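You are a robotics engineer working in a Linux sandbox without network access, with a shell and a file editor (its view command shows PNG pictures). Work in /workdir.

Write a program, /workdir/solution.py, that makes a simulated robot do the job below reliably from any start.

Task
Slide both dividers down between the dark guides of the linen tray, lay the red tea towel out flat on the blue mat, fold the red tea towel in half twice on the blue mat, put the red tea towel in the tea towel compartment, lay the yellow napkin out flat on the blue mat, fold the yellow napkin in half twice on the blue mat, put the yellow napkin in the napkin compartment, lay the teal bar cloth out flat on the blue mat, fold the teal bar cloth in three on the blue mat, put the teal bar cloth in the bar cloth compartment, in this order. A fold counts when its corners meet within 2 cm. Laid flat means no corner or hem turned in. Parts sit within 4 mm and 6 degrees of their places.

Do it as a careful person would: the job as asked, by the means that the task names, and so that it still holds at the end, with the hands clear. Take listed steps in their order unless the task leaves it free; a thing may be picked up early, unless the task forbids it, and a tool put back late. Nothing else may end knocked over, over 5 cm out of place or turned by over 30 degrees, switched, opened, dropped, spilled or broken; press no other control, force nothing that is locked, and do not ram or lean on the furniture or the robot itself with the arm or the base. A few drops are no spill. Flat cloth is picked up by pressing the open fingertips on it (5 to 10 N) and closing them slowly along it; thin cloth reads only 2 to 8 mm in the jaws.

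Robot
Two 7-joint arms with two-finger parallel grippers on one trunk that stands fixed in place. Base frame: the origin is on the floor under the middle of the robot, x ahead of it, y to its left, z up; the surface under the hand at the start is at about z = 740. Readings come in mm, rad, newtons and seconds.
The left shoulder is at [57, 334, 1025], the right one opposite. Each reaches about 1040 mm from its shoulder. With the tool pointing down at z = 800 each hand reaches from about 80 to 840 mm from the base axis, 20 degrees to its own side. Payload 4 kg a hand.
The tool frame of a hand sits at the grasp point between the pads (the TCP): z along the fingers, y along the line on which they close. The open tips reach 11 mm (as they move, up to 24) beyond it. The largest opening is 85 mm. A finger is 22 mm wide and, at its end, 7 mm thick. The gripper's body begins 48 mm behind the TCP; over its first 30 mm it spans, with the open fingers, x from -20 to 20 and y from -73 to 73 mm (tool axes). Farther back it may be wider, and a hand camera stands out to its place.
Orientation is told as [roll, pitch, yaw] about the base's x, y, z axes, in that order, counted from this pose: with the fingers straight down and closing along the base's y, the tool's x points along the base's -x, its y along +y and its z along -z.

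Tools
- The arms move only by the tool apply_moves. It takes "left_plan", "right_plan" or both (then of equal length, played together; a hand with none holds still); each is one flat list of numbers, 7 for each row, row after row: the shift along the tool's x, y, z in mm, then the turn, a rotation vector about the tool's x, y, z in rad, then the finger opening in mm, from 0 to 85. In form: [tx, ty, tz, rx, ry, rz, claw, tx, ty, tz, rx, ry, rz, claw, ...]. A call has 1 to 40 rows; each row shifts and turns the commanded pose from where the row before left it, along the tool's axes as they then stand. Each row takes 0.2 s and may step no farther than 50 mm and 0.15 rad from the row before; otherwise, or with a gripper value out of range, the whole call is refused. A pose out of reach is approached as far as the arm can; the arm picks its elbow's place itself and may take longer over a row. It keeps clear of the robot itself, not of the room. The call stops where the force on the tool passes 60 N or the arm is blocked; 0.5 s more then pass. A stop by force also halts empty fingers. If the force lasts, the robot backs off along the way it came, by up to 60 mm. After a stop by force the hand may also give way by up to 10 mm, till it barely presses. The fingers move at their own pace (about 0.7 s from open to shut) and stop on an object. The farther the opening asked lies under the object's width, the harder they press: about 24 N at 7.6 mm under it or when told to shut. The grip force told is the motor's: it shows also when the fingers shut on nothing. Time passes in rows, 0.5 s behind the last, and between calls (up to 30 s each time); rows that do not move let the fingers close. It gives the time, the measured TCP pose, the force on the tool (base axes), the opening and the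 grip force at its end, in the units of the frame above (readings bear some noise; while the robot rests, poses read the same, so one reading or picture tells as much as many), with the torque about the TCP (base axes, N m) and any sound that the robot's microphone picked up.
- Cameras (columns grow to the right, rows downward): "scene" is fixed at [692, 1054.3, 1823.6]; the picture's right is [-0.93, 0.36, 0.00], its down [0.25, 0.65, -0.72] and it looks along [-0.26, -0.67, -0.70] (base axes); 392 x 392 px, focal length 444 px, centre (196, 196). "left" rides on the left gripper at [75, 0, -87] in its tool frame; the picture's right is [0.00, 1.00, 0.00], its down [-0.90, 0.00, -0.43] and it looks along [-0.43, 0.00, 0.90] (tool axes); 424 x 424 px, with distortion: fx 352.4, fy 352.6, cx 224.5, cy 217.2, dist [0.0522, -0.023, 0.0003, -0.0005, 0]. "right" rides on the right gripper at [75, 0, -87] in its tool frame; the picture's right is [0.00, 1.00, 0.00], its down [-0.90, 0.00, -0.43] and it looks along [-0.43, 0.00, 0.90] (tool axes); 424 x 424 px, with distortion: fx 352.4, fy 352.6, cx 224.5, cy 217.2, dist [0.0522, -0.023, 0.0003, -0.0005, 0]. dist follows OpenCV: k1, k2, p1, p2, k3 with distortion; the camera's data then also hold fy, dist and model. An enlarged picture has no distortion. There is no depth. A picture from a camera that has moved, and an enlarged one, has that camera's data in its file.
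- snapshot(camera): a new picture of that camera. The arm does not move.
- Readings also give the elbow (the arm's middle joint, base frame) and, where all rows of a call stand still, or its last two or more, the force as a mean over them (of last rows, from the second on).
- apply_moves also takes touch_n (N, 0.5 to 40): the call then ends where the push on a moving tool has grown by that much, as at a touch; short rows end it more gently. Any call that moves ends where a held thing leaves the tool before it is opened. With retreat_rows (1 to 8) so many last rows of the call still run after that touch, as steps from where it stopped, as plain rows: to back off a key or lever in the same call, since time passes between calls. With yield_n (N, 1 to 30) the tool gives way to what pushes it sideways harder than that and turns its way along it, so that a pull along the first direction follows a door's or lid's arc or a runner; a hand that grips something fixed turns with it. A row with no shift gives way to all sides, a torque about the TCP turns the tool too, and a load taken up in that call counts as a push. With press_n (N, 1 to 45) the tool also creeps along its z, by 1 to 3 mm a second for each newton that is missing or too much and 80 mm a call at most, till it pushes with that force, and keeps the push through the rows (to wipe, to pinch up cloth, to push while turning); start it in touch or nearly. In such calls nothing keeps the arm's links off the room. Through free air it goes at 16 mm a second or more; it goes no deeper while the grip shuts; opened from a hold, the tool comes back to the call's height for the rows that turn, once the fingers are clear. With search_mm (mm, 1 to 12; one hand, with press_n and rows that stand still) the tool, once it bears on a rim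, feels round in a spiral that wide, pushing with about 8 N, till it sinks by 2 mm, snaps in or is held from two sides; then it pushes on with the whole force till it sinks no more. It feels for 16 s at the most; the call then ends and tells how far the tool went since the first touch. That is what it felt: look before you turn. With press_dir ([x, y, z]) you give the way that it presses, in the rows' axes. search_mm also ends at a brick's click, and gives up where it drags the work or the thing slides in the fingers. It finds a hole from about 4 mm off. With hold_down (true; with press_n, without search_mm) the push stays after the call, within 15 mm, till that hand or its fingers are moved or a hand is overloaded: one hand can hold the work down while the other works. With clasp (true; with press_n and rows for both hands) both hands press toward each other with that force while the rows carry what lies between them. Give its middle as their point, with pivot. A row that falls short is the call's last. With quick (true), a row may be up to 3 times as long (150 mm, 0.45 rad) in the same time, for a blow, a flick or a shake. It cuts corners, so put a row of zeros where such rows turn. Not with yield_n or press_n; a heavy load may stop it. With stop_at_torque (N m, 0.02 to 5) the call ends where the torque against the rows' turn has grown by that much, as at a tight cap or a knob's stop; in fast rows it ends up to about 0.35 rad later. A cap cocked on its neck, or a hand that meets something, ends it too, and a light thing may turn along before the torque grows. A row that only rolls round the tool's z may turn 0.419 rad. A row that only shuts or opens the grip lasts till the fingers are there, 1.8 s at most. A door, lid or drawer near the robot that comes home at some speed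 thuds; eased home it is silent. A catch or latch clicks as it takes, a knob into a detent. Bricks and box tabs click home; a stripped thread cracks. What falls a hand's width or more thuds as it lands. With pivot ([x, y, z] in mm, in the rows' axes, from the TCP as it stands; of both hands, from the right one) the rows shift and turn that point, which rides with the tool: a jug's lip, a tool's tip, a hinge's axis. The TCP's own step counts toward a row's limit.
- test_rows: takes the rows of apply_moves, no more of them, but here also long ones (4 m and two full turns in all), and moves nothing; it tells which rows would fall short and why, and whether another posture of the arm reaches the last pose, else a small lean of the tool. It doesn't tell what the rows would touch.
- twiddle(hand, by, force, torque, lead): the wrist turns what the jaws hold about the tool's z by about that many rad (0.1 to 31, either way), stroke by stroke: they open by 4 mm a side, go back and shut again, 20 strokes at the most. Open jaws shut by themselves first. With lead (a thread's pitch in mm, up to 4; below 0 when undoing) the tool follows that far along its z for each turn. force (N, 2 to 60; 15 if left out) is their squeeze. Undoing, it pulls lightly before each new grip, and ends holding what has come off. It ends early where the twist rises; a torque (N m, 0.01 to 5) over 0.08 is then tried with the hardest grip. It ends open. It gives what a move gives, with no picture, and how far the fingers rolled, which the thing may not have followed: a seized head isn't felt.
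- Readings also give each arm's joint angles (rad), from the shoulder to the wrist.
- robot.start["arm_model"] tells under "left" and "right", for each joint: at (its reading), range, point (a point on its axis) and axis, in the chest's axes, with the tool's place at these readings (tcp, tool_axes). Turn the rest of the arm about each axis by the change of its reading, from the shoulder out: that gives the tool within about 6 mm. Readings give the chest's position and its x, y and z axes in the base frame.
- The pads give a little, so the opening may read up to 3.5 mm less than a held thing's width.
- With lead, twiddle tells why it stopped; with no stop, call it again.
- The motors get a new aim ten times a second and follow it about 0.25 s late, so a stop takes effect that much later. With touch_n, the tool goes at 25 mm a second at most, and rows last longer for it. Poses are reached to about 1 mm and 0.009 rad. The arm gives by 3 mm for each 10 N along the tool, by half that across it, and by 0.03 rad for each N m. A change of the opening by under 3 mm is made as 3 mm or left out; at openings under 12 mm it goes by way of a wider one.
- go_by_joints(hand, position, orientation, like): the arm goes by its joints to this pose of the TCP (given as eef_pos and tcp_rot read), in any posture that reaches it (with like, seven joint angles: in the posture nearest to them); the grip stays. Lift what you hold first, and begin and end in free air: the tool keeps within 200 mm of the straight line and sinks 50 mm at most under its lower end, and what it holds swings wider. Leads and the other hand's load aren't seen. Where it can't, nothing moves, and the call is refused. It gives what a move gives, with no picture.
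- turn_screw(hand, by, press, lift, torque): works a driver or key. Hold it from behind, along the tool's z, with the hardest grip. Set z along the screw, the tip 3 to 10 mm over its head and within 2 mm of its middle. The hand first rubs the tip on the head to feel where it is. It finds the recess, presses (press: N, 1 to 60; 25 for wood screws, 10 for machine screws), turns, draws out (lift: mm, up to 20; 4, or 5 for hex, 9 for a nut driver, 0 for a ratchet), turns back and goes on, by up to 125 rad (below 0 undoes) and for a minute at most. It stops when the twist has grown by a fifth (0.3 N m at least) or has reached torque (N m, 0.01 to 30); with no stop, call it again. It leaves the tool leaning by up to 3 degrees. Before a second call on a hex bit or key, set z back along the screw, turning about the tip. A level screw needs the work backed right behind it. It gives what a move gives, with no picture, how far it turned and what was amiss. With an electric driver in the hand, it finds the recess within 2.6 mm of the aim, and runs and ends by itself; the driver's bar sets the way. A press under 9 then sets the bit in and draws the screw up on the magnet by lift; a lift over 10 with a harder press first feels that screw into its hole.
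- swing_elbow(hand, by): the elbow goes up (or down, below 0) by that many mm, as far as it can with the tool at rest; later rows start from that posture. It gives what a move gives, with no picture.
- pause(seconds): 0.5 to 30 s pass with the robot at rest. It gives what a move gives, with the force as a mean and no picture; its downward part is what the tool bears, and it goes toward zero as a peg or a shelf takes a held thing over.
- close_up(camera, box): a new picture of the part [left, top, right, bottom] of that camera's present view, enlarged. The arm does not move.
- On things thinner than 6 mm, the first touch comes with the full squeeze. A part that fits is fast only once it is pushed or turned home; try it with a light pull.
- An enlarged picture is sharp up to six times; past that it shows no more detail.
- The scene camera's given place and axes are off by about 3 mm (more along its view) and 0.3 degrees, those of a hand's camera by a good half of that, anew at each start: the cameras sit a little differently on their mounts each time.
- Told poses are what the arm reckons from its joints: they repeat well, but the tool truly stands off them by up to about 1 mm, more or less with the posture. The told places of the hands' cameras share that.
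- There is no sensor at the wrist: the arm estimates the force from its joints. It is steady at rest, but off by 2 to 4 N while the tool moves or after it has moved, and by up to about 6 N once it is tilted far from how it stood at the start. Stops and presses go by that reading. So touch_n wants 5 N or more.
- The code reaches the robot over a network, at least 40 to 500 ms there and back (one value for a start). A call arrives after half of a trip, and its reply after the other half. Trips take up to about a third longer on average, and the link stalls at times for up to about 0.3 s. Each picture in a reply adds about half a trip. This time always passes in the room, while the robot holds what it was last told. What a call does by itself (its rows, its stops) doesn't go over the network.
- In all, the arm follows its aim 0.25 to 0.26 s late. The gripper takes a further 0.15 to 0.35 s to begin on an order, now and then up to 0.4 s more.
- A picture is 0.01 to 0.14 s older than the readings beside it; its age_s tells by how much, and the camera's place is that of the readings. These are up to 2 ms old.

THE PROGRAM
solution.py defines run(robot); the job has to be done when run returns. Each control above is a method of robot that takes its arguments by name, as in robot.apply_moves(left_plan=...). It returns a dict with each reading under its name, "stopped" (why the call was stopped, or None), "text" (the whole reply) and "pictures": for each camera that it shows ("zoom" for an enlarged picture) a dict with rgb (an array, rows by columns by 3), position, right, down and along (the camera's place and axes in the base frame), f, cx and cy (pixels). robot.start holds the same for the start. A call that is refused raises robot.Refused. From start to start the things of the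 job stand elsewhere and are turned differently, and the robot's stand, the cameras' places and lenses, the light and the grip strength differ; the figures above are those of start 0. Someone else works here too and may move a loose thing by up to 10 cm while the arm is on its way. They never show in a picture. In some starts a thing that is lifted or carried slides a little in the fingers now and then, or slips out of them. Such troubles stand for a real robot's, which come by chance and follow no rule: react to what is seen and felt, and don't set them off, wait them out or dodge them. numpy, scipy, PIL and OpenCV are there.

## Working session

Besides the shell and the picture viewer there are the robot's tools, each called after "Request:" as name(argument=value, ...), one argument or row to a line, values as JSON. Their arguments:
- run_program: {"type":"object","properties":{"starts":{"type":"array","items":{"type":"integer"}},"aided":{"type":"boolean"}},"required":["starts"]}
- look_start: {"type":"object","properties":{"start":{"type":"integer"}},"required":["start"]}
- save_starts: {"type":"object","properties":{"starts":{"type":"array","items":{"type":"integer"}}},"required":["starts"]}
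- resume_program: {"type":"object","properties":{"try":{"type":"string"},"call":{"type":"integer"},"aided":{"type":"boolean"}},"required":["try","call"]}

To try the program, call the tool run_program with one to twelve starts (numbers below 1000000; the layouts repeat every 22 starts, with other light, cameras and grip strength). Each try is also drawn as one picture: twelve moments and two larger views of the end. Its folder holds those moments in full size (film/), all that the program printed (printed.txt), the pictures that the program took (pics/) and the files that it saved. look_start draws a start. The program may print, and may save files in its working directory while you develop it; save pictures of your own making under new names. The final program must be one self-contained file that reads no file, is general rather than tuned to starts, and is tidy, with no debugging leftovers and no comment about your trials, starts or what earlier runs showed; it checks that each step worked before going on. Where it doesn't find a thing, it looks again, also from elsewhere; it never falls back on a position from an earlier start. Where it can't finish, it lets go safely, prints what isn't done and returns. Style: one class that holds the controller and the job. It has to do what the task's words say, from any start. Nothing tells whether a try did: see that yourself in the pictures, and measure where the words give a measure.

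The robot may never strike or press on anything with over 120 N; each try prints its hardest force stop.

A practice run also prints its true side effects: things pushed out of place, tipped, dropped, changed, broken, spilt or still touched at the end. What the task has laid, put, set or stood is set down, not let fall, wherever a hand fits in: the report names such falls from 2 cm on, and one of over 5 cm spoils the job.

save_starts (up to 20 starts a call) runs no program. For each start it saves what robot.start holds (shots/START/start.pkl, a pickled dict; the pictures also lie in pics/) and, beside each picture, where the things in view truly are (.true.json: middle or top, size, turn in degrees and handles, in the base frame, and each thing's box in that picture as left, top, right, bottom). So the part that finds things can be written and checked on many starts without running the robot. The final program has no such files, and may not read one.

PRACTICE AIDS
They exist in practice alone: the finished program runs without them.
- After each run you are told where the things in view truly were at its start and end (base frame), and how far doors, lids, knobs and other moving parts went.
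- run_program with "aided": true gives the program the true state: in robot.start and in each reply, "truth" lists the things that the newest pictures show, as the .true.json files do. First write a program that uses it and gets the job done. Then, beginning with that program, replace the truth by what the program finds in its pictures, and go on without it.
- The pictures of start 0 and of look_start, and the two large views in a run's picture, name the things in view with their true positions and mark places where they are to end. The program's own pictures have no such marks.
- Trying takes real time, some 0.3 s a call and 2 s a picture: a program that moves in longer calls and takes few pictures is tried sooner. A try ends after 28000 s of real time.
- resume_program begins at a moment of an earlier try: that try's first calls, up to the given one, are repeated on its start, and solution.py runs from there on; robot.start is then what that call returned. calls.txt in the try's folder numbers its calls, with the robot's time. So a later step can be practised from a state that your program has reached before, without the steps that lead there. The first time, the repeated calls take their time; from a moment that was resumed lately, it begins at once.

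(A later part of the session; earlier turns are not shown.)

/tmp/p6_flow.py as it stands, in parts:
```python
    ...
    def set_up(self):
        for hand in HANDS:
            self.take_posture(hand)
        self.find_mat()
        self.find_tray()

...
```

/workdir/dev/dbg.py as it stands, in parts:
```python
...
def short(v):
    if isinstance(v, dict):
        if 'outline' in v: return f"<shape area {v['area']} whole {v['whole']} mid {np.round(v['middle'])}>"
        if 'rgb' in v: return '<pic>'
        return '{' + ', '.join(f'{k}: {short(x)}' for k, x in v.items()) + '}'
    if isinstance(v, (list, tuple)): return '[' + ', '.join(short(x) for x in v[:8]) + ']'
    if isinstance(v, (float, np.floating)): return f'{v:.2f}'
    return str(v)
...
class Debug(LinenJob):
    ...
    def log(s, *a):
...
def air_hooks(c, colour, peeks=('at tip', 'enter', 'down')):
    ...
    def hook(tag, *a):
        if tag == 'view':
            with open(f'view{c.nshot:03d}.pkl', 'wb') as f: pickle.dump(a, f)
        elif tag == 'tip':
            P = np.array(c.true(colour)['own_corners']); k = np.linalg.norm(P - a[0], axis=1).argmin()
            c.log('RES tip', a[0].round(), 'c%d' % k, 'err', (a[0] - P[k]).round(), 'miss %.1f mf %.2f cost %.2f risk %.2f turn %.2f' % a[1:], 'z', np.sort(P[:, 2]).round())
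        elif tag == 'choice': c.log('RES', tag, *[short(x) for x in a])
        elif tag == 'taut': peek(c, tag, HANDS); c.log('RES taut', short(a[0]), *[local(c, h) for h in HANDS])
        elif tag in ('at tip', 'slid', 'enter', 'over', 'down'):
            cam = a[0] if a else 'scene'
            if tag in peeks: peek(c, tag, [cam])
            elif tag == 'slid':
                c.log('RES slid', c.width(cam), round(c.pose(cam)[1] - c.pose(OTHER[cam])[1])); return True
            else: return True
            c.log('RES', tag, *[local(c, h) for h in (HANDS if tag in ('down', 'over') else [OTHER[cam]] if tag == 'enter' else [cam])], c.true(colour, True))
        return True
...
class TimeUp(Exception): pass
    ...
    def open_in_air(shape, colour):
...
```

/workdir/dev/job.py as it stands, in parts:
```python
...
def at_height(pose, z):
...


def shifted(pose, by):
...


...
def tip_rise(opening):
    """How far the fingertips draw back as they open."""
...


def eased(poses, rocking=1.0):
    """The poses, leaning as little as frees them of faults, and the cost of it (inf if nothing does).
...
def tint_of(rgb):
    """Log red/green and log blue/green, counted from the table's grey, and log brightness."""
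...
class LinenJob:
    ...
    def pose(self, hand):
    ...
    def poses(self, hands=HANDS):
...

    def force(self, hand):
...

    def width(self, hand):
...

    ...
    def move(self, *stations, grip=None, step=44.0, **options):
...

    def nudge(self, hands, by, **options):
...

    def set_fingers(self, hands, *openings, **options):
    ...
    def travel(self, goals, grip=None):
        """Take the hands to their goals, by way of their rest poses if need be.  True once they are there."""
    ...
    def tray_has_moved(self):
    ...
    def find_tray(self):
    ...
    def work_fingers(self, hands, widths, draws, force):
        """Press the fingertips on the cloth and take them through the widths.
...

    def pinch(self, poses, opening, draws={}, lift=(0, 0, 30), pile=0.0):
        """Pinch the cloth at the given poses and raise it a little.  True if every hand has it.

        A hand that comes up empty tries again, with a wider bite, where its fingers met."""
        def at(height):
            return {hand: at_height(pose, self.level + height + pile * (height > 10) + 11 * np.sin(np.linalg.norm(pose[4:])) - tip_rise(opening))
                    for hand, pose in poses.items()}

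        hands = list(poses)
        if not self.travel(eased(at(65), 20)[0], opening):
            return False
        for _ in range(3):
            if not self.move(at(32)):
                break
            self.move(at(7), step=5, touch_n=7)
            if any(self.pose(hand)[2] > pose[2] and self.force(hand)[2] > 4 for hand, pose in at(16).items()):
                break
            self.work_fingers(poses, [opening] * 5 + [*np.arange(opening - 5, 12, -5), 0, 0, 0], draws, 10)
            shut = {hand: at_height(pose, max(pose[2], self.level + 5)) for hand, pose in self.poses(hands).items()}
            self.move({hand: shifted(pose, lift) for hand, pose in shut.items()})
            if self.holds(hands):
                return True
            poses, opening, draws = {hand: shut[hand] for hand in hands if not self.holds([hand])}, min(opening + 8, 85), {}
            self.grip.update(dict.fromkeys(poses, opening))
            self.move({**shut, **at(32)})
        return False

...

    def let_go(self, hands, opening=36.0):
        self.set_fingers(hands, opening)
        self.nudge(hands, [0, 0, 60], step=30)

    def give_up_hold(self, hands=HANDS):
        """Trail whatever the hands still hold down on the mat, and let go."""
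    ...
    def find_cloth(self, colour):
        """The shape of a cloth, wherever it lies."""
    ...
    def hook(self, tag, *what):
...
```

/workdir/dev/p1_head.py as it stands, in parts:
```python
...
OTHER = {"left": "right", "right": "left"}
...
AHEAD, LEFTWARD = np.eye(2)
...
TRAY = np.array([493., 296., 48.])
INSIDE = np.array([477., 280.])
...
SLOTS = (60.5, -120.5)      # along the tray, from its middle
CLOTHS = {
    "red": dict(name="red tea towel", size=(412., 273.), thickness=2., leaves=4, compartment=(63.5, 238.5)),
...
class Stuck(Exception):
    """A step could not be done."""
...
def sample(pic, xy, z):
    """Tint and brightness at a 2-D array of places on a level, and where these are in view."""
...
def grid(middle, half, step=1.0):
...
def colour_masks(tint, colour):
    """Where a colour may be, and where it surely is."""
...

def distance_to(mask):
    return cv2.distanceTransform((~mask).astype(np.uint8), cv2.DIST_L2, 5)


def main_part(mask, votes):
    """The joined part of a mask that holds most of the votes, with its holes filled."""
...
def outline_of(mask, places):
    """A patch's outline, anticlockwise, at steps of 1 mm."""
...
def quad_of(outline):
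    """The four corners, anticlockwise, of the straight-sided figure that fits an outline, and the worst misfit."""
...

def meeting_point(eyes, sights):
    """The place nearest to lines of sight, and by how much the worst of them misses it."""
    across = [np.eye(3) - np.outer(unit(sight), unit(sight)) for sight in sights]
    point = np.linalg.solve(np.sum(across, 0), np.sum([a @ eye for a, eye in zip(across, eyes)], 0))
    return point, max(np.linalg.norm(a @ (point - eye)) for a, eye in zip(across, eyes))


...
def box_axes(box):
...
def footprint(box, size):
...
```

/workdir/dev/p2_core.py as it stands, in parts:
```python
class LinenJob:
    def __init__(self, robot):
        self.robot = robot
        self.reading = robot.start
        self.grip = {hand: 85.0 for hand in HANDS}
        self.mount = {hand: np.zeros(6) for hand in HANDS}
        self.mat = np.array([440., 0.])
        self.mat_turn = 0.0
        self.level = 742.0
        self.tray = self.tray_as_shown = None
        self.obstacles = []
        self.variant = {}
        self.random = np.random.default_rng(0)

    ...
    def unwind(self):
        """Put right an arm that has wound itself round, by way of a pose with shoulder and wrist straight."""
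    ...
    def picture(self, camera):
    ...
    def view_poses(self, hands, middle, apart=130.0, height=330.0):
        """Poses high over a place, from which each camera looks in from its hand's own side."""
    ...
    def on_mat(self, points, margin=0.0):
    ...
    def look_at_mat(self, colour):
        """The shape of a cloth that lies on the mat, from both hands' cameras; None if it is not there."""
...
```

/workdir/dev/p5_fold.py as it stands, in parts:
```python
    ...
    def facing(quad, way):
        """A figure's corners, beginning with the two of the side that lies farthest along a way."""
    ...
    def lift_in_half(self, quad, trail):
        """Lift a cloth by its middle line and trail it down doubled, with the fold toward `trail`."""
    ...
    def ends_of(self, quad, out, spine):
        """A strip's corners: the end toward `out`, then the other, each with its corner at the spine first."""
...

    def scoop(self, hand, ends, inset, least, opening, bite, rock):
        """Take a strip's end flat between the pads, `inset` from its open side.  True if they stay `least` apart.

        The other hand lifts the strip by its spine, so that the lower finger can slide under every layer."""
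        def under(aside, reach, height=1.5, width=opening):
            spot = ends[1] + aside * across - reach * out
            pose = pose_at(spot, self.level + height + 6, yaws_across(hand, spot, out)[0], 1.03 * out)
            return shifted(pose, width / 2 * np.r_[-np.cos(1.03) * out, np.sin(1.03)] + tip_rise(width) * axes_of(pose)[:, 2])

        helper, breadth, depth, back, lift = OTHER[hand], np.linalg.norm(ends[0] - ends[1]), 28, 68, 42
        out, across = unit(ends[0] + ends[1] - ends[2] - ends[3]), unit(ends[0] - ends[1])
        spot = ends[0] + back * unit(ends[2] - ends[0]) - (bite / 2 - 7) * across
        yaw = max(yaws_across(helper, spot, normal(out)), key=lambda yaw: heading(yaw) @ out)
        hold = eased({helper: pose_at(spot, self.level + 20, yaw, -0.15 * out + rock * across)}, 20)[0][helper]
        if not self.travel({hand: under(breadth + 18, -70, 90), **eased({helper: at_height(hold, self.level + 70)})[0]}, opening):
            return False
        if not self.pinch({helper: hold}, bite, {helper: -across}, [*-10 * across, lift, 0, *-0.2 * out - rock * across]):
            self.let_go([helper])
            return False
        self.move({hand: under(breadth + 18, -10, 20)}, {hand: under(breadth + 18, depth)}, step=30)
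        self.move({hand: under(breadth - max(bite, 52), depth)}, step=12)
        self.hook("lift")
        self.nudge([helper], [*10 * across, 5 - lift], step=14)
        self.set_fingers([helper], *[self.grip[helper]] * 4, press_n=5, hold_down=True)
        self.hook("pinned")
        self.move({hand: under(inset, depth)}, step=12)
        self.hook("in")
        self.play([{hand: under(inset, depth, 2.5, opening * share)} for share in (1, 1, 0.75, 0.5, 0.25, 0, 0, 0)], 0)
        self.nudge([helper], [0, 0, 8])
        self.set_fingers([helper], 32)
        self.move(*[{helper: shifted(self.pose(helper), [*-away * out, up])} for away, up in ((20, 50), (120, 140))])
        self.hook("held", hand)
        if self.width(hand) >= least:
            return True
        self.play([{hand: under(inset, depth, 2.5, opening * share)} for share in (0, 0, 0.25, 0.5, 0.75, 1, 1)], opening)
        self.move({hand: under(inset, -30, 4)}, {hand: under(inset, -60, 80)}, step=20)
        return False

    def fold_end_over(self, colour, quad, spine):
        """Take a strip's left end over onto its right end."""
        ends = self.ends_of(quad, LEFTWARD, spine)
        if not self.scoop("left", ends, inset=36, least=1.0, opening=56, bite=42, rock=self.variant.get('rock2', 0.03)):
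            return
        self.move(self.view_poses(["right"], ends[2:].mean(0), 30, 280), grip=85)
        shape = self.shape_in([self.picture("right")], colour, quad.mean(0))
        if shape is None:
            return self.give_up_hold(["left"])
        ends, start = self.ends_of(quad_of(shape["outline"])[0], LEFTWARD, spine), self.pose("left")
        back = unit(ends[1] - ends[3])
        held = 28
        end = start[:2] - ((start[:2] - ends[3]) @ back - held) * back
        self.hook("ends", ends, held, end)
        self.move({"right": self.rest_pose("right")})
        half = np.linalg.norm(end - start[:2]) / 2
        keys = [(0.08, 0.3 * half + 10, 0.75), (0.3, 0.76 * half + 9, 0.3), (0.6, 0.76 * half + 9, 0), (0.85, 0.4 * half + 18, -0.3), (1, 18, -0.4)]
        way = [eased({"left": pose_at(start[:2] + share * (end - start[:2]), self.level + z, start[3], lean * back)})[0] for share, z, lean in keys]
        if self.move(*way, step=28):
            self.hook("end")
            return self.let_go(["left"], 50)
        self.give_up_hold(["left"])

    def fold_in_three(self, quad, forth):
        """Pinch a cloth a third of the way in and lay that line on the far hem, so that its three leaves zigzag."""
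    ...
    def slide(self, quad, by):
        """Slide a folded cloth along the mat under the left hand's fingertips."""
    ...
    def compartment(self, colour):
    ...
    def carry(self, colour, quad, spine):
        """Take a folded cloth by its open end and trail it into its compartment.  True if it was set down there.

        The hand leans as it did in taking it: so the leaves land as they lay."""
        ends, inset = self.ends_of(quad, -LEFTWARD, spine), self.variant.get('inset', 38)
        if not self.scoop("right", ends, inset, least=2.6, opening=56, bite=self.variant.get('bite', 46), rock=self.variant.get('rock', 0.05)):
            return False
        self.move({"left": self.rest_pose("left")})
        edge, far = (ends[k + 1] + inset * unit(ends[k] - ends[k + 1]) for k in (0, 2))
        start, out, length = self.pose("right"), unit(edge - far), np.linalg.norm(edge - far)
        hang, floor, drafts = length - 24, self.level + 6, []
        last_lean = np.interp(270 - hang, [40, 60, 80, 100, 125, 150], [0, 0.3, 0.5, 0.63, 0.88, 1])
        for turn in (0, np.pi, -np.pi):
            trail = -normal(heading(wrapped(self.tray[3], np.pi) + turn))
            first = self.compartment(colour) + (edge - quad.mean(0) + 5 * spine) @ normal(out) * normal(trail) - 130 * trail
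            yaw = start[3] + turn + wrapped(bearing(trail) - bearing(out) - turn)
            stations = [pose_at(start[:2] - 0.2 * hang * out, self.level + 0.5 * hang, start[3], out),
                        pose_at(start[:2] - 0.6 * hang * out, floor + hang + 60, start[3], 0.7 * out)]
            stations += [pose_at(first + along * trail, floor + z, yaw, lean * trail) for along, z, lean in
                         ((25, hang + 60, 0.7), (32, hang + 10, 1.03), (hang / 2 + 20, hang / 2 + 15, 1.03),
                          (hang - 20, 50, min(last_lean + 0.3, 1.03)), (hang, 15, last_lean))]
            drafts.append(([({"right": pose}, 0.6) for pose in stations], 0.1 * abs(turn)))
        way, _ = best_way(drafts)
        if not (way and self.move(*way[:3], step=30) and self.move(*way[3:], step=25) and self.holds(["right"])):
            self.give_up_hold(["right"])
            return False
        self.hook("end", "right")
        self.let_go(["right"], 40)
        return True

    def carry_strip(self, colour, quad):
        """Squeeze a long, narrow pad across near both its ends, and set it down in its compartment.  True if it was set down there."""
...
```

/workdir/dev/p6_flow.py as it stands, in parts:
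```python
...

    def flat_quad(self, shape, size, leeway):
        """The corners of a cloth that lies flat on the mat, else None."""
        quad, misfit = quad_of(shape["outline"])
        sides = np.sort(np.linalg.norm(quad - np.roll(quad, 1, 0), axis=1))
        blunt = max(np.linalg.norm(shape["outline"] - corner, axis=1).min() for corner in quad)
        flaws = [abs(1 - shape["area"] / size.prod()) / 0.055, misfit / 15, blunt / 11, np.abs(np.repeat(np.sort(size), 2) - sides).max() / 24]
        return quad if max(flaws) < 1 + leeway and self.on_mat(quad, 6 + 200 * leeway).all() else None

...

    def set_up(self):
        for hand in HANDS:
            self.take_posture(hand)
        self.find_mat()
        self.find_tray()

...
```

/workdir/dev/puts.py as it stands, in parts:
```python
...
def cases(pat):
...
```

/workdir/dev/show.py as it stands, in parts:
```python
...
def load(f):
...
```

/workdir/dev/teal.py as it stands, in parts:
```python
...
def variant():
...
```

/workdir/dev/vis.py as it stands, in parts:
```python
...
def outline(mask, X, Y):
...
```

```bash
cd /workdir/dev; cp job.py job_063b.py; python3 - <<'EOF'
import re
def sub(path, old, new):
    s = open(path).read(); assert s.count(old) == 1, (path, old, s.count(old)); open(path, 'w').write(s.replace(old, new))
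s = open('p4_cloth.py').read()
a, b = s.index('    def pinch(self'), s.index('    def let_go(self')
s = s[:a] + '''    def pinch(self, poses, opening, draws={}, lift=(0, 0, 30), pile=0.0, least=0.6):
        """Pinch the cloth at the given poses and raise it a little.  True if every hand holds more than `least` of it.

        A hand that has too little tries again with a wider bite."""
        def at(height):
            return {hand: at_height(poses[hand], self.level + height + pile * (height > 10) + 11 * np.sin(np.linalg.norm(poses[hand][4:])) - tip_rise(opening))
                    for hand in empty}

        empty = list(poses)
        if not self.travel(eased(at(65), 20)[0], opening):
            return False
        for _ in range(3):
            if not self.move(at(32), grip=opening):
                break
            self.move(at(7), step=5, touch_n=7)
            if any(self.pose(hand)[2] > pose[2] and self.force(hand)[2] > 4 for hand, pose in at(16).items()):
                break
            self.work_fingers(empty, [opening] * 5 + [*np.arange(opening - 5, 12, -5), 0, 0, 0], draws, 10)
            shut = {hand: at_height(pose, max(pose[2], self.level + 5)) for hand, pose in self.poses(poses).items()}
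            if self.holds(poses, least):
                self.move({hand: shifted(pose, lift) for hand, pose in shut.items()})
            empty = [hand for hand in poses if not self.holds([hand], least)]
            self.hook("pinched", [self.width(hand) for hand in poses])
            if not empty:
                return True
            self.move(shut)
            self.let_go(empty, 18, 30)
            opening = min(opening + 8, 85)
        return False

    def holds(self, hands, least=0.6):
        return all(self.width(hand) > least for hand in hands)

''' + s[b:]
open('p4_cloth.py', 'w').write(s)
sub('p4_cloth.py', '''    def let_go(self, hands, opening=36.0):
        self.set_fingers(hands, opening)
        self.nudge(hands, [0, 0, 60], step=30)''', '''    def let_go(self, hands, opening, rise=60.0):
        self.set_fingers(hands, opening)
        self.nudge(hands, [0, 0, rise], step=30)''')
EOF
grep -n "let_go\|self.pinch(" p*.py
```

```text
p3_tray.py:174:            self.let_go([hand], opening)
p3_tray.py:191:        self.let_go([hand], 30)
p3_tray.py:242:        self.let_go(["right"], 26)
p4_cloth.py:43:            self.let_go(empty, 18, 30)
p4_cloth.py:50:    def let_go(self, hands, opening, rise=60.0):
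p4_cloth.py:155:        return hand if self.pinch(way[0], 44, pile=14) and self.move(*way[2:], step=35) and self.holds([hand]) else None
p5_fold.py:20:        if way and self.pinch(way[0], opening) and self.move(*way[2:6]) and self.hook("hung", "left") and self.move(*way[5:], step=25):
p5_fold.py:22:            self.let_go(HANDS, 24)
p5_fold.py:47:        if not self.pinch({helper: hold}, bite, {helper: -across}, [*-10 * across, lift, 0, *-0.2 * out - rock * across]):
p5_fold.py:48:            self.let_go([helper])
p5_fold.py:89:            return self.let_go(["left"], 50)
p5_fold.py:105:        if way and self.pinch(way[0], 56, dict.fromkeys(HANDS, forth), [*8 * forth, 25]) and self.move(*way[1:], step=20):
p5_fold.py:107:            self.let_go(HANDS, 30)
p5_fold.py:155:        self.let_go(["right"], 40)
p5_fold.py:170:        if not self.pinch(holding(*start, 0), 85, pile=22):
p5_fold.py:171:            self.let_go(HANDS, 85)
```

```bash
cd /workdir/dev; python3 - <<'EOF'
def sub(path, old, new):
    s = open(path).read(); assert s.count(old) == 1, (path, old, s.count(old)); open(path, 'w').write(s.replace(old, new))
sub('p5_fold.py', '''    def scoop(self, hand, ends, inset, least, opening, bite, rock):
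        """Take a strip's end flat between the pads, `inset` from its open side.  True if they stay `least` apart.

        The other hand lifts the strip by its spine, so that the lower finger can slide under every layer."""
        def under(aside, reach, height=1.5, width=opening):''', '''    def scoop(self, hand, ends, leaves):
        """Take the end of a folded cloth flat between the pads, near its open side.  True if they have all its leaves.

        The other hand lifts it by its spine, so that the lower finger can slide under every leaf."""
        def under(aside, reach, height=1.5, width=56):''')
sub('p5_fold.py', '''        helper, breadth, depth, back, lift = OTHER[hand], np.linalg.norm(ends[0] - ends[1]), 28, 68, 42
''', '''        helper, breadth, depth, back, lift, opening = OTHER[hand], np.linalg.norm(ends[0] - ends[1]), 28, 68, 42, 56
        bite, rock, pinched, scooped = {2: (42, self.variant.get('rock2', 0.05), 0.6, 1.0), 4: (54, 0.06, 2.15, 2.6)}[leaves]
''')
sub('p5_fold.py', '''*-0.2 * out - rock * across]):
            self.let_go([helper])
''', '''*-0.2 * out - rock * across], least=pinched):
''')
s = open('p5_fold.py').read()
s = s.replace('under(inset, ', 'under(INSET, ').replace('if self.width(hand) >= least:', 'if self.holds([hand], scooped):')
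open('p5_fold.py', 'w').write(s)
sub('p5_fold.py', '''if not self.scoop("left", ends, inset=36, least=1.0, opening=56, bite=42, rock=self.variant.get('rock2', 0.03)):''', '''if not self.scoop("left", ends, 2):''')
sub('p5_fold.py', '''        ends, inset = self.ends_of(quad, -LEFTWARD, spine), self.variant.get('inset', 38)
        if not self.scoop("right", ends, inset, least=2.6, opening=56, bite=self.variant.get('bite', 46), rock=self.variant.get('rock', 0.05)):''', '''        ends = self.ends_of(quad, -LEFTWARD, spine)
        if not self.scoop("right", ends, 4):''')
sub('p5_fold.py', 'ends[k + 1] + inset * unit', 'ends[k + 1] + INSET * unit')
sub('p1_head.py', '''CLOTHS = {''', '''INSET = 37.0                # from a folded cloth's open side to where its end is held
CLOTHS = {''')

s = open('p6_flow.py').read()
a, b = s.index('    def flat_quad(self'), s.index('    def set_up(self')
s = s[:a] + '''    # A check weighs each flaw against its limit.  The limits widen by `leeway` when a cloth has been begun anew.

    def flat_quad(self, shape, size, leeway):
        """The corners of a cloth that lies flat on the mat, else None."""
        quad, misfit = quad_of(shape["outline"])
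        sides = np.sort(np.linalg.norm(quad - np.roll(quad, 1, 0), axis=1))
        blunt = max(np.linalg.norm(shape["outline"] - corner, axis=1).min() for corner in quad)
        flaws = [abs(1 - shape["area"] / size.prod()) / 0.037, misfit / 9, blunt / 10, np.abs(np.repeat(np.sort(size), 2) - sides).max() / 13]
        self.hook("flaws", flaws)
        return quad if max(flaws) < 1 + leeway and self.on_mat(quad, 6 + 100 * leeway).all() else None

    def folded_quad(self, shape, size, leeway):
        """The corners of a folded cloth whose leaves lie square on each other, else None."""
        quad, misfit = quad_of(shape["outline"])
        flaws = [abs(0.985 - shape["area"] / size.prod()) / 0.05, misfit / 11.5, excess_of(shape["outline"], size) / 8]
        self.hook("flaws", flaws)
        return quad if max(flaws) < 1 + leeway else None

    def is_put_away(self, colour, size, leeway):
        """Whether the folded cloth lies in its compartment, with its leaves square on each other."""
        middle = self.compartment(colour)
        self.travel(self.view_poses(["right"], middle, 50, 260), 85)
        return self.put_in(self.picture("right"), colour, size, leeway)

    def put_in(self, pic, colour, size, leeway):
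        middle = self.compartment(colour)
        places = grid(middle, (120, 170))
        tint, seen = sample(pic, places, self.level + 12)
        sure = colour_masks(tint, colour)[1] & seen
        if sure.sum() < 2000:
            return False
        inside = (places - self.tray[:2]) @ box_axes(self.tray)[:2, :2]
        maybe = unlike_bamboo(tint, colour, sure) & seen & (np.abs(inside) < INSIDE / 2 + 6).all(-1) & (distance_to(sure) < 26)
        patch = ndimage.binary_opening(ndimage.binary_fill_holes(ndimage.binary_closing(sure | maybe, iterations=2)), np.ones((15, 15)))
        if not patch.any():
            return False
        patch = main_part(patch, sure)
        (low, high), (along, across) = CLOTHS[colour]["compartment"], inside[patch].T
        beyond = max(low - along.min(), along.max() - high, np.abs(across).max() - INSIDE[1] / 2)
        flaws = [abs(0.975 - patch.sum() / size.prod()) / 0.085, excess_of(outline_of(patch, places), size) / 13.5, beyond / 3]
        self.hook("put", flaws)
        return max(flaws) < 1 + leeway

    def put_away(self, colour, quad):
        """Take the folded cloth a step toward its compartment.  True once it has been set down there."""
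        if self.tray_has_moved():
            self.find_tray()
        if CLOTHS[colour]["leaves"] == 3:
            return self.carry_strip(colour, quad)
        room = self.facing(quad, -LEFTWARD)[:2, 1].mean() - footprint(self.tray, TRAY)[:, 1].max()
        if room < 160:
            self.slide(quad, (178 - room) * LEFTWARD)
            return False
        return self.carry(colour, quad, AHEAD)

    def fold_and_put_away(self, colour, leeway):
        """Fold a cloth that has been laid on the mat, and put it away.  True if it ends neat in its compartment.

        After each step, its outline on the mat tells whether the step is done, or can be tried again, or has spoilt it."""
        cloth = CLOTHS[colour]
        whole = np.array(cloth["size"])
        if cloth["leaves"] == 3:
            steps = [(whole, lambda quad: self.fold_in_three(quad, AHEAD))]
            folded, slack = whole / [1, 3] + [0, cloth["thickness"]], leeway + 0.6
        else:
            steps = [(whole, lambda quad: self.lift_in_half(quad, AHEAD)), (whole / [1, 2], lambda quad: self.fold_end_over(colour, quad, AHEAD))]
            folded, slack = whole / 2, leeway
        steps.append((folded, lambda quad: self.put_away(colour, quad)))
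        stages, tries = [0], np.zeros(len(steps))
        while tries.max() < 4:
            self.unwind()
            shape = self.look_at_mat(colour)
            if shape is None or not shape["whole"]:
                return False
            quads = {stage: self.folded_quad(shape, steps[stage][0], slack + 0.3 * (tries[stage] > 0)) if stage else self.flat_quad(shape, whole, leeway) for stage in stages}
            stage = next((stage for stage in stages if quads[stage] is not None), None)
            self.hook("stage", stage, quads.get(stage))
            if stage is None:
                self.last_seen = shape
                return False
            if steps[stage][1](quads[stage]):
                return self.is_put_away(colour, folded, slack)
            tries[stage] += 1
            stages = range(stage, min(stage + 2, len(steps)))
        return False

    def do_cloth(self, colour):
        """Spread a cloth, fold it and put it away, beginning anew whenever it does not come out neat."""
        self.last_seen = None
        for attempt in range(10):
            try:
                self.unwind()
                shape, self.last_seen = self.last_seen or self.find_cloth(colour), None
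                if not self.open_in_air(shape, colour):
                    self.give_up_hold()
                if self.fold_and_put_away(colour, 0.08 * attempt):
                    return
            except self.robot.Refused:
                self.give_up_hold()
        raise Stuck(f"the {CLOTHS[colour]['name']} does not come out neat")

''' + s[b:]
open('p6_flow.py', 'w').write(s)
sub('p1_head.py', '''def distance_to(mask):''', '''def unlike_bamboo(tint, colour, sure):
    """Where the pale parts of a cloth may be, if it lies on bamboo."""
    red, blue, light = np.moveaxis(tint, 2, 0)
    if colour == "red":
        return (blue > -0.17) & (light > np.median(light[sure]) - 0.3)
    return (blue < -0.58) & (red < -0.4 * blue) if colour == "yellow" else red < -0.13


def distance_to(mask):''')
sub('p1_head.py', '''def meeting_point(eyes, sights):''', '''def excess_of(outline, size):
    """By how much the sides of the rectangle round an outline differ from a size."""
    return np.abs(np.sort(cv2.minAreaRect(outline.astype(np.float32))[1]) - np.sort(size)).max()


def meeting_point(eyes, sights):''')
sub('p2_core.py', '''        self.obstacles = []
''', '''        self.obstacles = []
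        self.last_seen = None
''')
sub('dbg.py', '''        elif tag == 'choice': c.log('RES', tag, *[short(x) for x in a])
        elif tag == 'taut': c.log('RES taut', short(a[0]))
''', '''        elif tag in ('choice', 'flaws', 'pinched'): c.log('RES', tag, *[short(x) for x in a])
        elif tag == 'taut': c.log('RES taut', short(a[0]))
''')
EOF
./build.sh; head -8 puts2.py; cat feat.py; cat t7.py
```

```text
from puts import *
ims = []; rows = []
for d, colour, S, T, spread in cases(sys.argv[1]):
    pic = S[0]['pic']; pic['tint'] = tint_of(pic['rgb']); P = np.array(T['own_corners'])
    st = pickle.load(open(d + '/state.pkl' if os.path.exists(d + '/state.pkl') else f"/workdir/runs/063_start{d.split('start')[1]}/state.pkl", 'rb')); tray = st['tray']
    low, high = CLOTHS[colour]['compartment']; mid = tray[:2] + (low + high) / 2 * heading(tray[3])
    places = grid(mid, (120, 170)); tint, seen = sample(pic, places, 742 + 12)
    inside = (places - tray[:2]) @ box_axes(tray)[:2, :2]
import sys, re, pickle; sys.path.insert(0, '/workdir/dev')
from stages import *
from job import *
rows = []
for run in sys.argv[1].split(','):
    for f, c, s in looks(run):
        L = pickle.load(open(f, 'rb')); T = L['truth']; sh = L['shape']
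        if c == 'teal' or not T: continue
        P = np.array(T['own_corners']); d = np.linalg.norm(P[:, None, :2] - P[None, :, :2], axis=2); op = T['lies_open']
        kind = 0 if op > .85 else 1 if .42 < op < .6 and d.max() > 240 else 2 if .2 < op < .33 and s == '2' else -1
        if kind != int(sys.argv[2]): continue
        size = np.array(CLOTHS[c]['size']) / [[1, 1], [1, 2], [2, 2]][kind]
        q, m = quad_of(sh['outline']); q = LinenJob.facing(q, -LEFTWARD)  # near-right, far-right, far-left, near-left
        sides = np.linalg.norm(np.roll(q, -1, 0) - q, axis=1) - np.tile(size[::-1], 2)
        blunt = np.array([np.linalg.norm(sh['outline'] - k, axis=1).min() for k in q])
        ex = np.sort(cv2.minAreaRect(sh['outline'].astype(np.float32))[1]) - np.sort(size)
        err = d.max() if kind == 2 else np.sort(d + 999 * np.eye(4), 1)[:, 0].max() if kind == 1 else P[:, 2].max() - 743
        rows.append((err, f"{f.split('/')[-2][-3:]} {c[0]} {s:4} err {err:3.0f} zmax {P[:, 2].max() - 742:2.0f} top {T['top_z'] - 742:2.0f} area {100 * (sh['area'] / size.prod() - 1):5.1f} misfit {m:4.1f} sides {sides.round().astype(int)} blunt {blunt.round().astype(int)} excess {ex.round().astype(int)}", f))
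for r in sorted(rows): print(r[1])
pickle.dump([r[2] for r in sorted(rows)], open('/tmp/feat.pkl', 'wb'))
from fake import *
for mat in ([440, 10], [440, 210], [490, -140], [390, 10]):
    c = Fake(mat); print(mat); c.tray_has_moved = lambda: False; c.is_put_away = lambda *a: True; c.width = lambda h: max(c.grip[h], 3.5)
    c.shape_in = lambda *a: dict(outline=np.vstack([np.linspace(c.q[k], c.q[(k + 1) % 4], 100) for k in range(4)])); c.picture = lambda cam: None
    def rect(mid, sx, sy): return c.mat + mid + np.array([[-1, -1], [1, -1], [1, 1], [-1, 1]]) * [sx / 2, sy / 2]
    for colour, w, d in (('red', 412, 273), ('yellow', 275, 275)):
        c.lift_in_half(rect([-20, 14], d, w), AHEAD); y = min(230 - w / 2, 50)
        c.q = rect([-77, y], d / 2, w); c.fold_end_over(colour, c.q, AHEAD)
        print(c.put_away(colour, rect([-77, y - w / 4], d / 2, w / 2), None), c.put_away(colour, rect([-77, -94 + w / 4], d / 2, w / 2), None)); c.show(); c.worst = {}
    c.fold_in_three(rect([-30, 50], 247, 247), AHEAD); print(c.put_away('teal', rect([50, 50], 86, 247), None)); c.show()
```

```bash
cd /workdir/dev; sed -i 's/quad, None))/quad))/; s/, None)/)/g' t7.py; cat > puts3.py <<'EOF'
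from puts import *
rows = []
class R: start = {}
for d, colour, S, T, spread in cases(sys.argv[1]):
    pic = S[0]['pic']; pic['tint'] = tint_of(pic['rgb'])
    st = pickle.load(open(d + '/state.pkl' if os.path.exists(d + '/state.pkl') else f"/workdir/runs/063_start{d.split('start')[1]}/state.pkl", 'rb'))
    c = LinenJob(R); c.__dict__.update(st); got = []
    c.hook = lambda t, f: got.append(np.round(f, 2))
    cl = CLOTHS[colour]; size = np.array(cl['size']) / [1, 3] + [0, 5] if colour == 'teal' else np.array(cl['size']) / 2
    ok = c.put_in(pic, colour, size, 0.6 * (colour == 'teal'))
    rows.append((colour == 'teal', spread, d[-3:], colour, ok, got))
for r in sorted(rows, key=lambda r: r[:3]): print(*r[1:])
EOF
python3 puts3.py '061_*,063_*'; python3 t7.py | cut -c1-200
```

```text
12.0 117 yellow True [array([ 0.23,  0.31, -2.83])]
20.0 112 red True [array([ 0.74,  0.71, -0.5 ])]
20.0 113 yellow True [array([ 0.05,  0.35, -3.15])]
32.0 119 yellow False [array([1.91, 1.22, 2.5 ])]
33.0 t87 red False [array([ 1.12,  1.59, -2.63])]
37.0 t93 red False [array([ 1.36,  1.21, -0.48])]
38.0 104 red False [array([1.18, 1.3 , 0.17])]
48.0 108 red False [array([ 1.34,  1.17, -2.2 ])]
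60.0 117 yellow False [array([0.8 , 1.46, 2.  ])]
199.0 118 red False [array([ 2.1 ,  2.37, -2.14])]
241.0 t90 red False [array([0.57, 2.89, 2.41])]
263.0 t86 red False [array([0.18, 2.7 , 2.  ])]
247.0 t86 teal True [array([ 0.46,  0.77, -3.33])]
254.0 t95 teal True [array([ 0.17,  1.04, -2.34])]
262.0 t92 teal True [array([1.27, 1.21, 0.34])]
[440, 10]
False True
    let_go [0. 0. 0. 0. 0. 0. 0.] room 1.27 low 44 tray -20
    scoop [0. 0. 0. 0. 0. 0. 6.] room 0.70 low -10 tray 16
    fold_end_over [0. 0. 0. 0. 0. 0. 0.] room 0.93 low -10 tray 232
    carry [0. 0. 0. 0. 0. 0. 0.] room 1.30 low -10 tray -20
True True
    travel [0. 0. 0. 0. 0. 0. 0.] room 0.74 low 79 tray 20
    let_go [0. 0. 0. 0. 0. 0. 0.] room 1.13 low 5 tray -28
    scoop [0. 0. 0. 0. 0. 0. 6.] room 0.76 low -10 tray 16
    fold_end_over [0. 0. 0. 0. 0. 0. 0.] room 0.93 low -10 tray 240
    carry [0. 0. 0. 0. 0. 0. 0.] room 1.30 low -10 tray -28
True
    travel [0. 0. 0. 0. 0. 0. 0.] room 0.83 low 79 tray 20
    carry_strip [0. 0. 0. 0. 0. 0. 0.] room 0.43 low 78 tray -14
[440, 210]
False True
    let_go [0. 0. 0. 0. 0. 0. 0.] room 0.99 low 44 tray -20
    scoop [0. 0. 0. 0. 0. 0. 6.] room 0.54 low -10 tray 16
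    fold_end_over [0. 0. 0. 0. 0. 0. 0.] room 0.68 low -10 tray 232
    carry [0. 0. 0. 0. 0. 0. 0.] room 1.89 low -10 tray -20
True True
    travel [0. 0. 0. 0. 9. 0. 0.] room 0.56 low 79 tray 20
    let_go [0. 0. 0. 0. 5. 0. 0.] room 0.93 low 5 tray -28
    scoop [0. 0. 0. 0. 0. 0. 6.] room 0.55 low -10 tray 16
    fold_end_over [0. 0. 0. 0. 0. 0. 0.] room 0.62 low -10 tray 236
    carry [0. 0. 0. 0. 0. 0. 0.] room 1.89 low -10 tray -28
True
    travel [0. 0. 0. 0. 8. 0. 0.] room 0.57 low 79 tray 20
    let_go [0. 0. 0. 0. 6. 0. 0.] room 0.93 low 54 tray 117
    carry_strip [0. 0. 0. 0. 0. 0. 0.] room 0.55 low 78 tray -14
[490, -140]
False True
    travel [ 0. 11.  0.  0.  0.  0.  0.] room 0.75 low 99 tray 59
    let_go [0. 8. 0. 0. 7. 0. 0.] room 1.15 low 44 tray -14
    scoop [0. 0. 0. 0. 0. 0. 6.] room 0.76 low -10 tray 16
    fold_end_over [0. 0. 0. 0. 0. 0. 0.] room 1.31 low -10 tray 232
    carry [0. 0. 0. 0. 1. 0. 0.] room 1.01 low -10 tray -14
True True
    travel [ 0. 10.  0.  0.  9.  0.  0.] room 0.76 low 79 tray 20
    let_go [0. 7. 0. 0. 0. 0. 0.] room 1.09 low 5 tray -28
    scoop [0. 0. 0. 0. 0. 0. 6.] room 0.76 low -10 tray 16
    fold_end_over [0. 0. 0. 0. 0. 0. 0.] room 1.36 low -10 tray 240
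    carry [0. 0. 0. 0. 0. 0. 0.] room 1.01 low -10 tray -28
True
    travel [0. 0. 0. 0. 0. 0. 0.] room 0.85 low 79 tray 20
    carry_strip [0. 0. 0. 0. 0. 0. 0.] room 0.50 low 46 tray -14
[390, 10]
False True
    let_go [0. 0. 0. 0. 0. 0. 0.] room 1.27 low 44 tray -20
    scoop [ 0.  0.  0. 32.  0.  0.  6.] room 0.62 low -10 tray 16
    fold_end_over [9. 0. 0. 0. 0. 0. 0.] room 0.85 low -10 tray 232
    carry [ 0.  0.  0. 24.  0.  0.  0.] room 1.26 low -10 tray -20
True True
    travel [0. 0. 0. 0. 0. 0. 0.] room 0.67 low 79 tray 20
    let_go [0. 0. 0. 0. 0. 0. 0.] room 1.13 low 5 tray -28
    scoop [11.  0.  0. 32.  0.  0.  6.] room 0.67 low -10 tray 16
    fold_end_over [12.  0.  0.  0.  0.  0.  0.] room 0.84 low -10 tray 240
    carry [ 0.  0.  0. 24.  0.  0.  0.] room 1.26 low -10 tray -28
True
    travel [0. 0. 0. 0. 0. 0. 0.] room 0.74 low 79 tray 20
    carry_strip [0. 0. 0. 0. 0. 0. 0.] room 0.35 low 78 tray -14
```

```bash
cd /workdir; cat runs/063_start114/calls.txt | sed -n 28,50p | cut -c1-160; grep -n "fit_divider\|take_divider\|slide_in\|left the\|slip\|thud\|EXC\|Stuck" runs/063_start114/log.txt | cut -c1-260 | head -30; for s in 100 101; do grep -n "fit_divider\|take_divider\|slide_in\|left the\|slip\|thud\|EXC\|Stuck" runs/062_start$s/log.txt | cut -c1-260 | head -14; done
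```

```text
28 76.0 s apply_moves
29 76.5 s snapshot
30 77.3 s snapshot
31 79.4 s apply_moves
32 79.9 s snapshot
33 80.7 s snapshot
34 87.3 s apply_moves
35 87.8 s snapshot
36 89.5 s apply_moves
37 91.7 s apply_moves
38 93.5 s apply_moves
39 95.3 s apply_moves
40 101.3 s apply_moves
41 101.8 s snapshot
42 102.6 s snapshot
43 106.4 s apply_moves
44 106.9 s snapshot
45 107.7 s snapshot
46 110.5 s apply_moves
47 111.0 s snapshot
48 111.8 s snapshot
49 117.5 s apply_moves
50 118.0 s snapshot
14:[ 25    67   61] > fit_divider 60.50
21:[ 33    79   74] > take_divider right [ 699.44 -157.61  766.      1.25    0.      0.  ] [ 699.44 -157.61  768.     -1.89    0.     -0.  ]
27:[ 39    95   86] < take_divider True
28:[ 39    95   86] > slide_in [0, 0] [ 584.92 -510.97  768.  ] -4.71
29:[ 40   101   94]     . apply 24  r[ 586 -511  881] w0.0 F[ 0.2  2.9 -1.4] j[-0.4  0.7 -0.2  1.3  0.2  1.1 -1.3] stopped in row 24 (right hand): the held thing left the tool; the commanded pose is now the measured one
30:[ 40   101   94] < slide_in False
37:[ 48   110  105] > take_divider right [ 748.48 -171.49  766.      1.25    0.      0.  ] [ 748.48 -171.49  768.     -5.03   -0.06   -0.19]
43:[ 54   126  116] < take_divider True
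44:[ 54   126  116] > slide_in [0, -0.20] [ 584.92 -510.97  768.  ] -4.71
62:[ 70   151  144] < slide_in False
76:[ 83   172  170] > take_divider right [439.98 -60.03 762.     1.57   0.     0.  ] [439.98 -60.03 764.    -1.57   0.     0.  ]
82:[ 89   190  183] < take_divider True
83:[ 89   190  183] > slide_in [0, 0] [ 584.92 -510.97  768.  ] -4.71
108:[110   232  260] < slide_in True
109:[110   232  260] > fit_divider -120.50
130:[144   291  321] EXC Traceback (most recent call last):
135:    for slot in SLOTS: c.fit_divider(slot)
140:  File "/workdir/dev/job.py", line 940, in fit_divider
143:    raise Stuck("a divider is not to be seen")
144:job.Stuck: a divider is not to be seen
19:[ 30    65   74] > fit_divider 60.50
26:[ 38    74   88] > take_divider right [673.51 -79.34 766.     1.58   0.     0.  ] [673.51 -79.34 768.    -1.56   0.     0.  ]
32:[ 44    87  103] < take_divider True
33:[ 44    87  103] > slide_in [0, 0] [ 586.64 -411.16  768.  ] -4.71
45:[ 54   102  129] < slide_in False
59:[ 67   117  152] > take_divider right [441.73 -60.01 762.     1.56   0.     0.  ] [441.73 -60.01 764.    -1.58   0.    -0.  ]
65:[ 73   130  166] < take_divider True
66:[ 73   130  166] > slide_in [0, 0] [ 586.64 -411.16  768.  ] -4.71
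93:[ 96   164  225] < slide_in True
94:[ 96   164  225] > fit_divider -120.50
101:[104   170  240] > take_divider right [723.67 -78.72 766.     1.58   0.     0.  ] [723.67 -78.72 768.    -4.7    0.    -0.2 ]
107:[110   180  253] < take_divider True
108:[110   180  253] > slide_in [0, -0.20] [ 405.64 -411.44  768.  ] -4.71
120:[120   192  277] < slide_in False
14:[ 25    57   64] > fit_divider 60.50
21:[ 33    67   77] > take_divider right [ 725.02 -168.45  766.      1.74    0.      0.  ] [ 725.02 -168.45  768.     -1.4     0.      0.  ]
27:[ 39    80   92] < take_divider True
28:[ 39    80   92] > slide_in [0, 0] [ 585.35 -510.83  768.  ] -4.71
40:[ 49    97  121] < slide_in False
54:[ 62   112  145] > take_divider right [440.85 -61.58 762.     1.56   0.     0.  ] [440.85 -61.58 764.    -1.58   0.    -0.  ]
60:[ 68   125  159] < take_divider True
61:[ 68   125  159] > slide_in [0, 0] [ 585.35 -510.83  768.  ] -4.71
62:[ 69   129  164]     . apply 28  r[ 534 -356  877] w0.0 F[ 1.1  1.4 -1.4] j[-0.1  0.6 -0.1  1.7  0.1  0.9 -0.5] heard: thud stopped in row 19 (right hand): the held thing left the tool; the commanded pose is now the measured one
63:[ 69   129  164] < slide_in False
70:[ 77   136  177] > take_divider right [ 522.41 -319.38  762.      2.89    0.      0.  ] [ 522.41 -319.38  764.     -3.39   -0.      0.  ]
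75:[ 83   148  191]     . apply 4  r[ 522 -320  871] w0.0 F[ 0.7 -0.3 -1. ] j[-0.1  0.6 -0.2  1.7  0.1  0.9 -0.4] stopped in row 4 (right hand): the held thing left the tool; the commanded pose is now the measured one
76:[ 83   148  191] < take_divider False
87:[ 99   179  236] > take_divider right [ 520.95 -299.68  746.44    2.85   -0.      1.59] [ 520.86 -299.87  739.44   -3.44    0.01    0.02]
```

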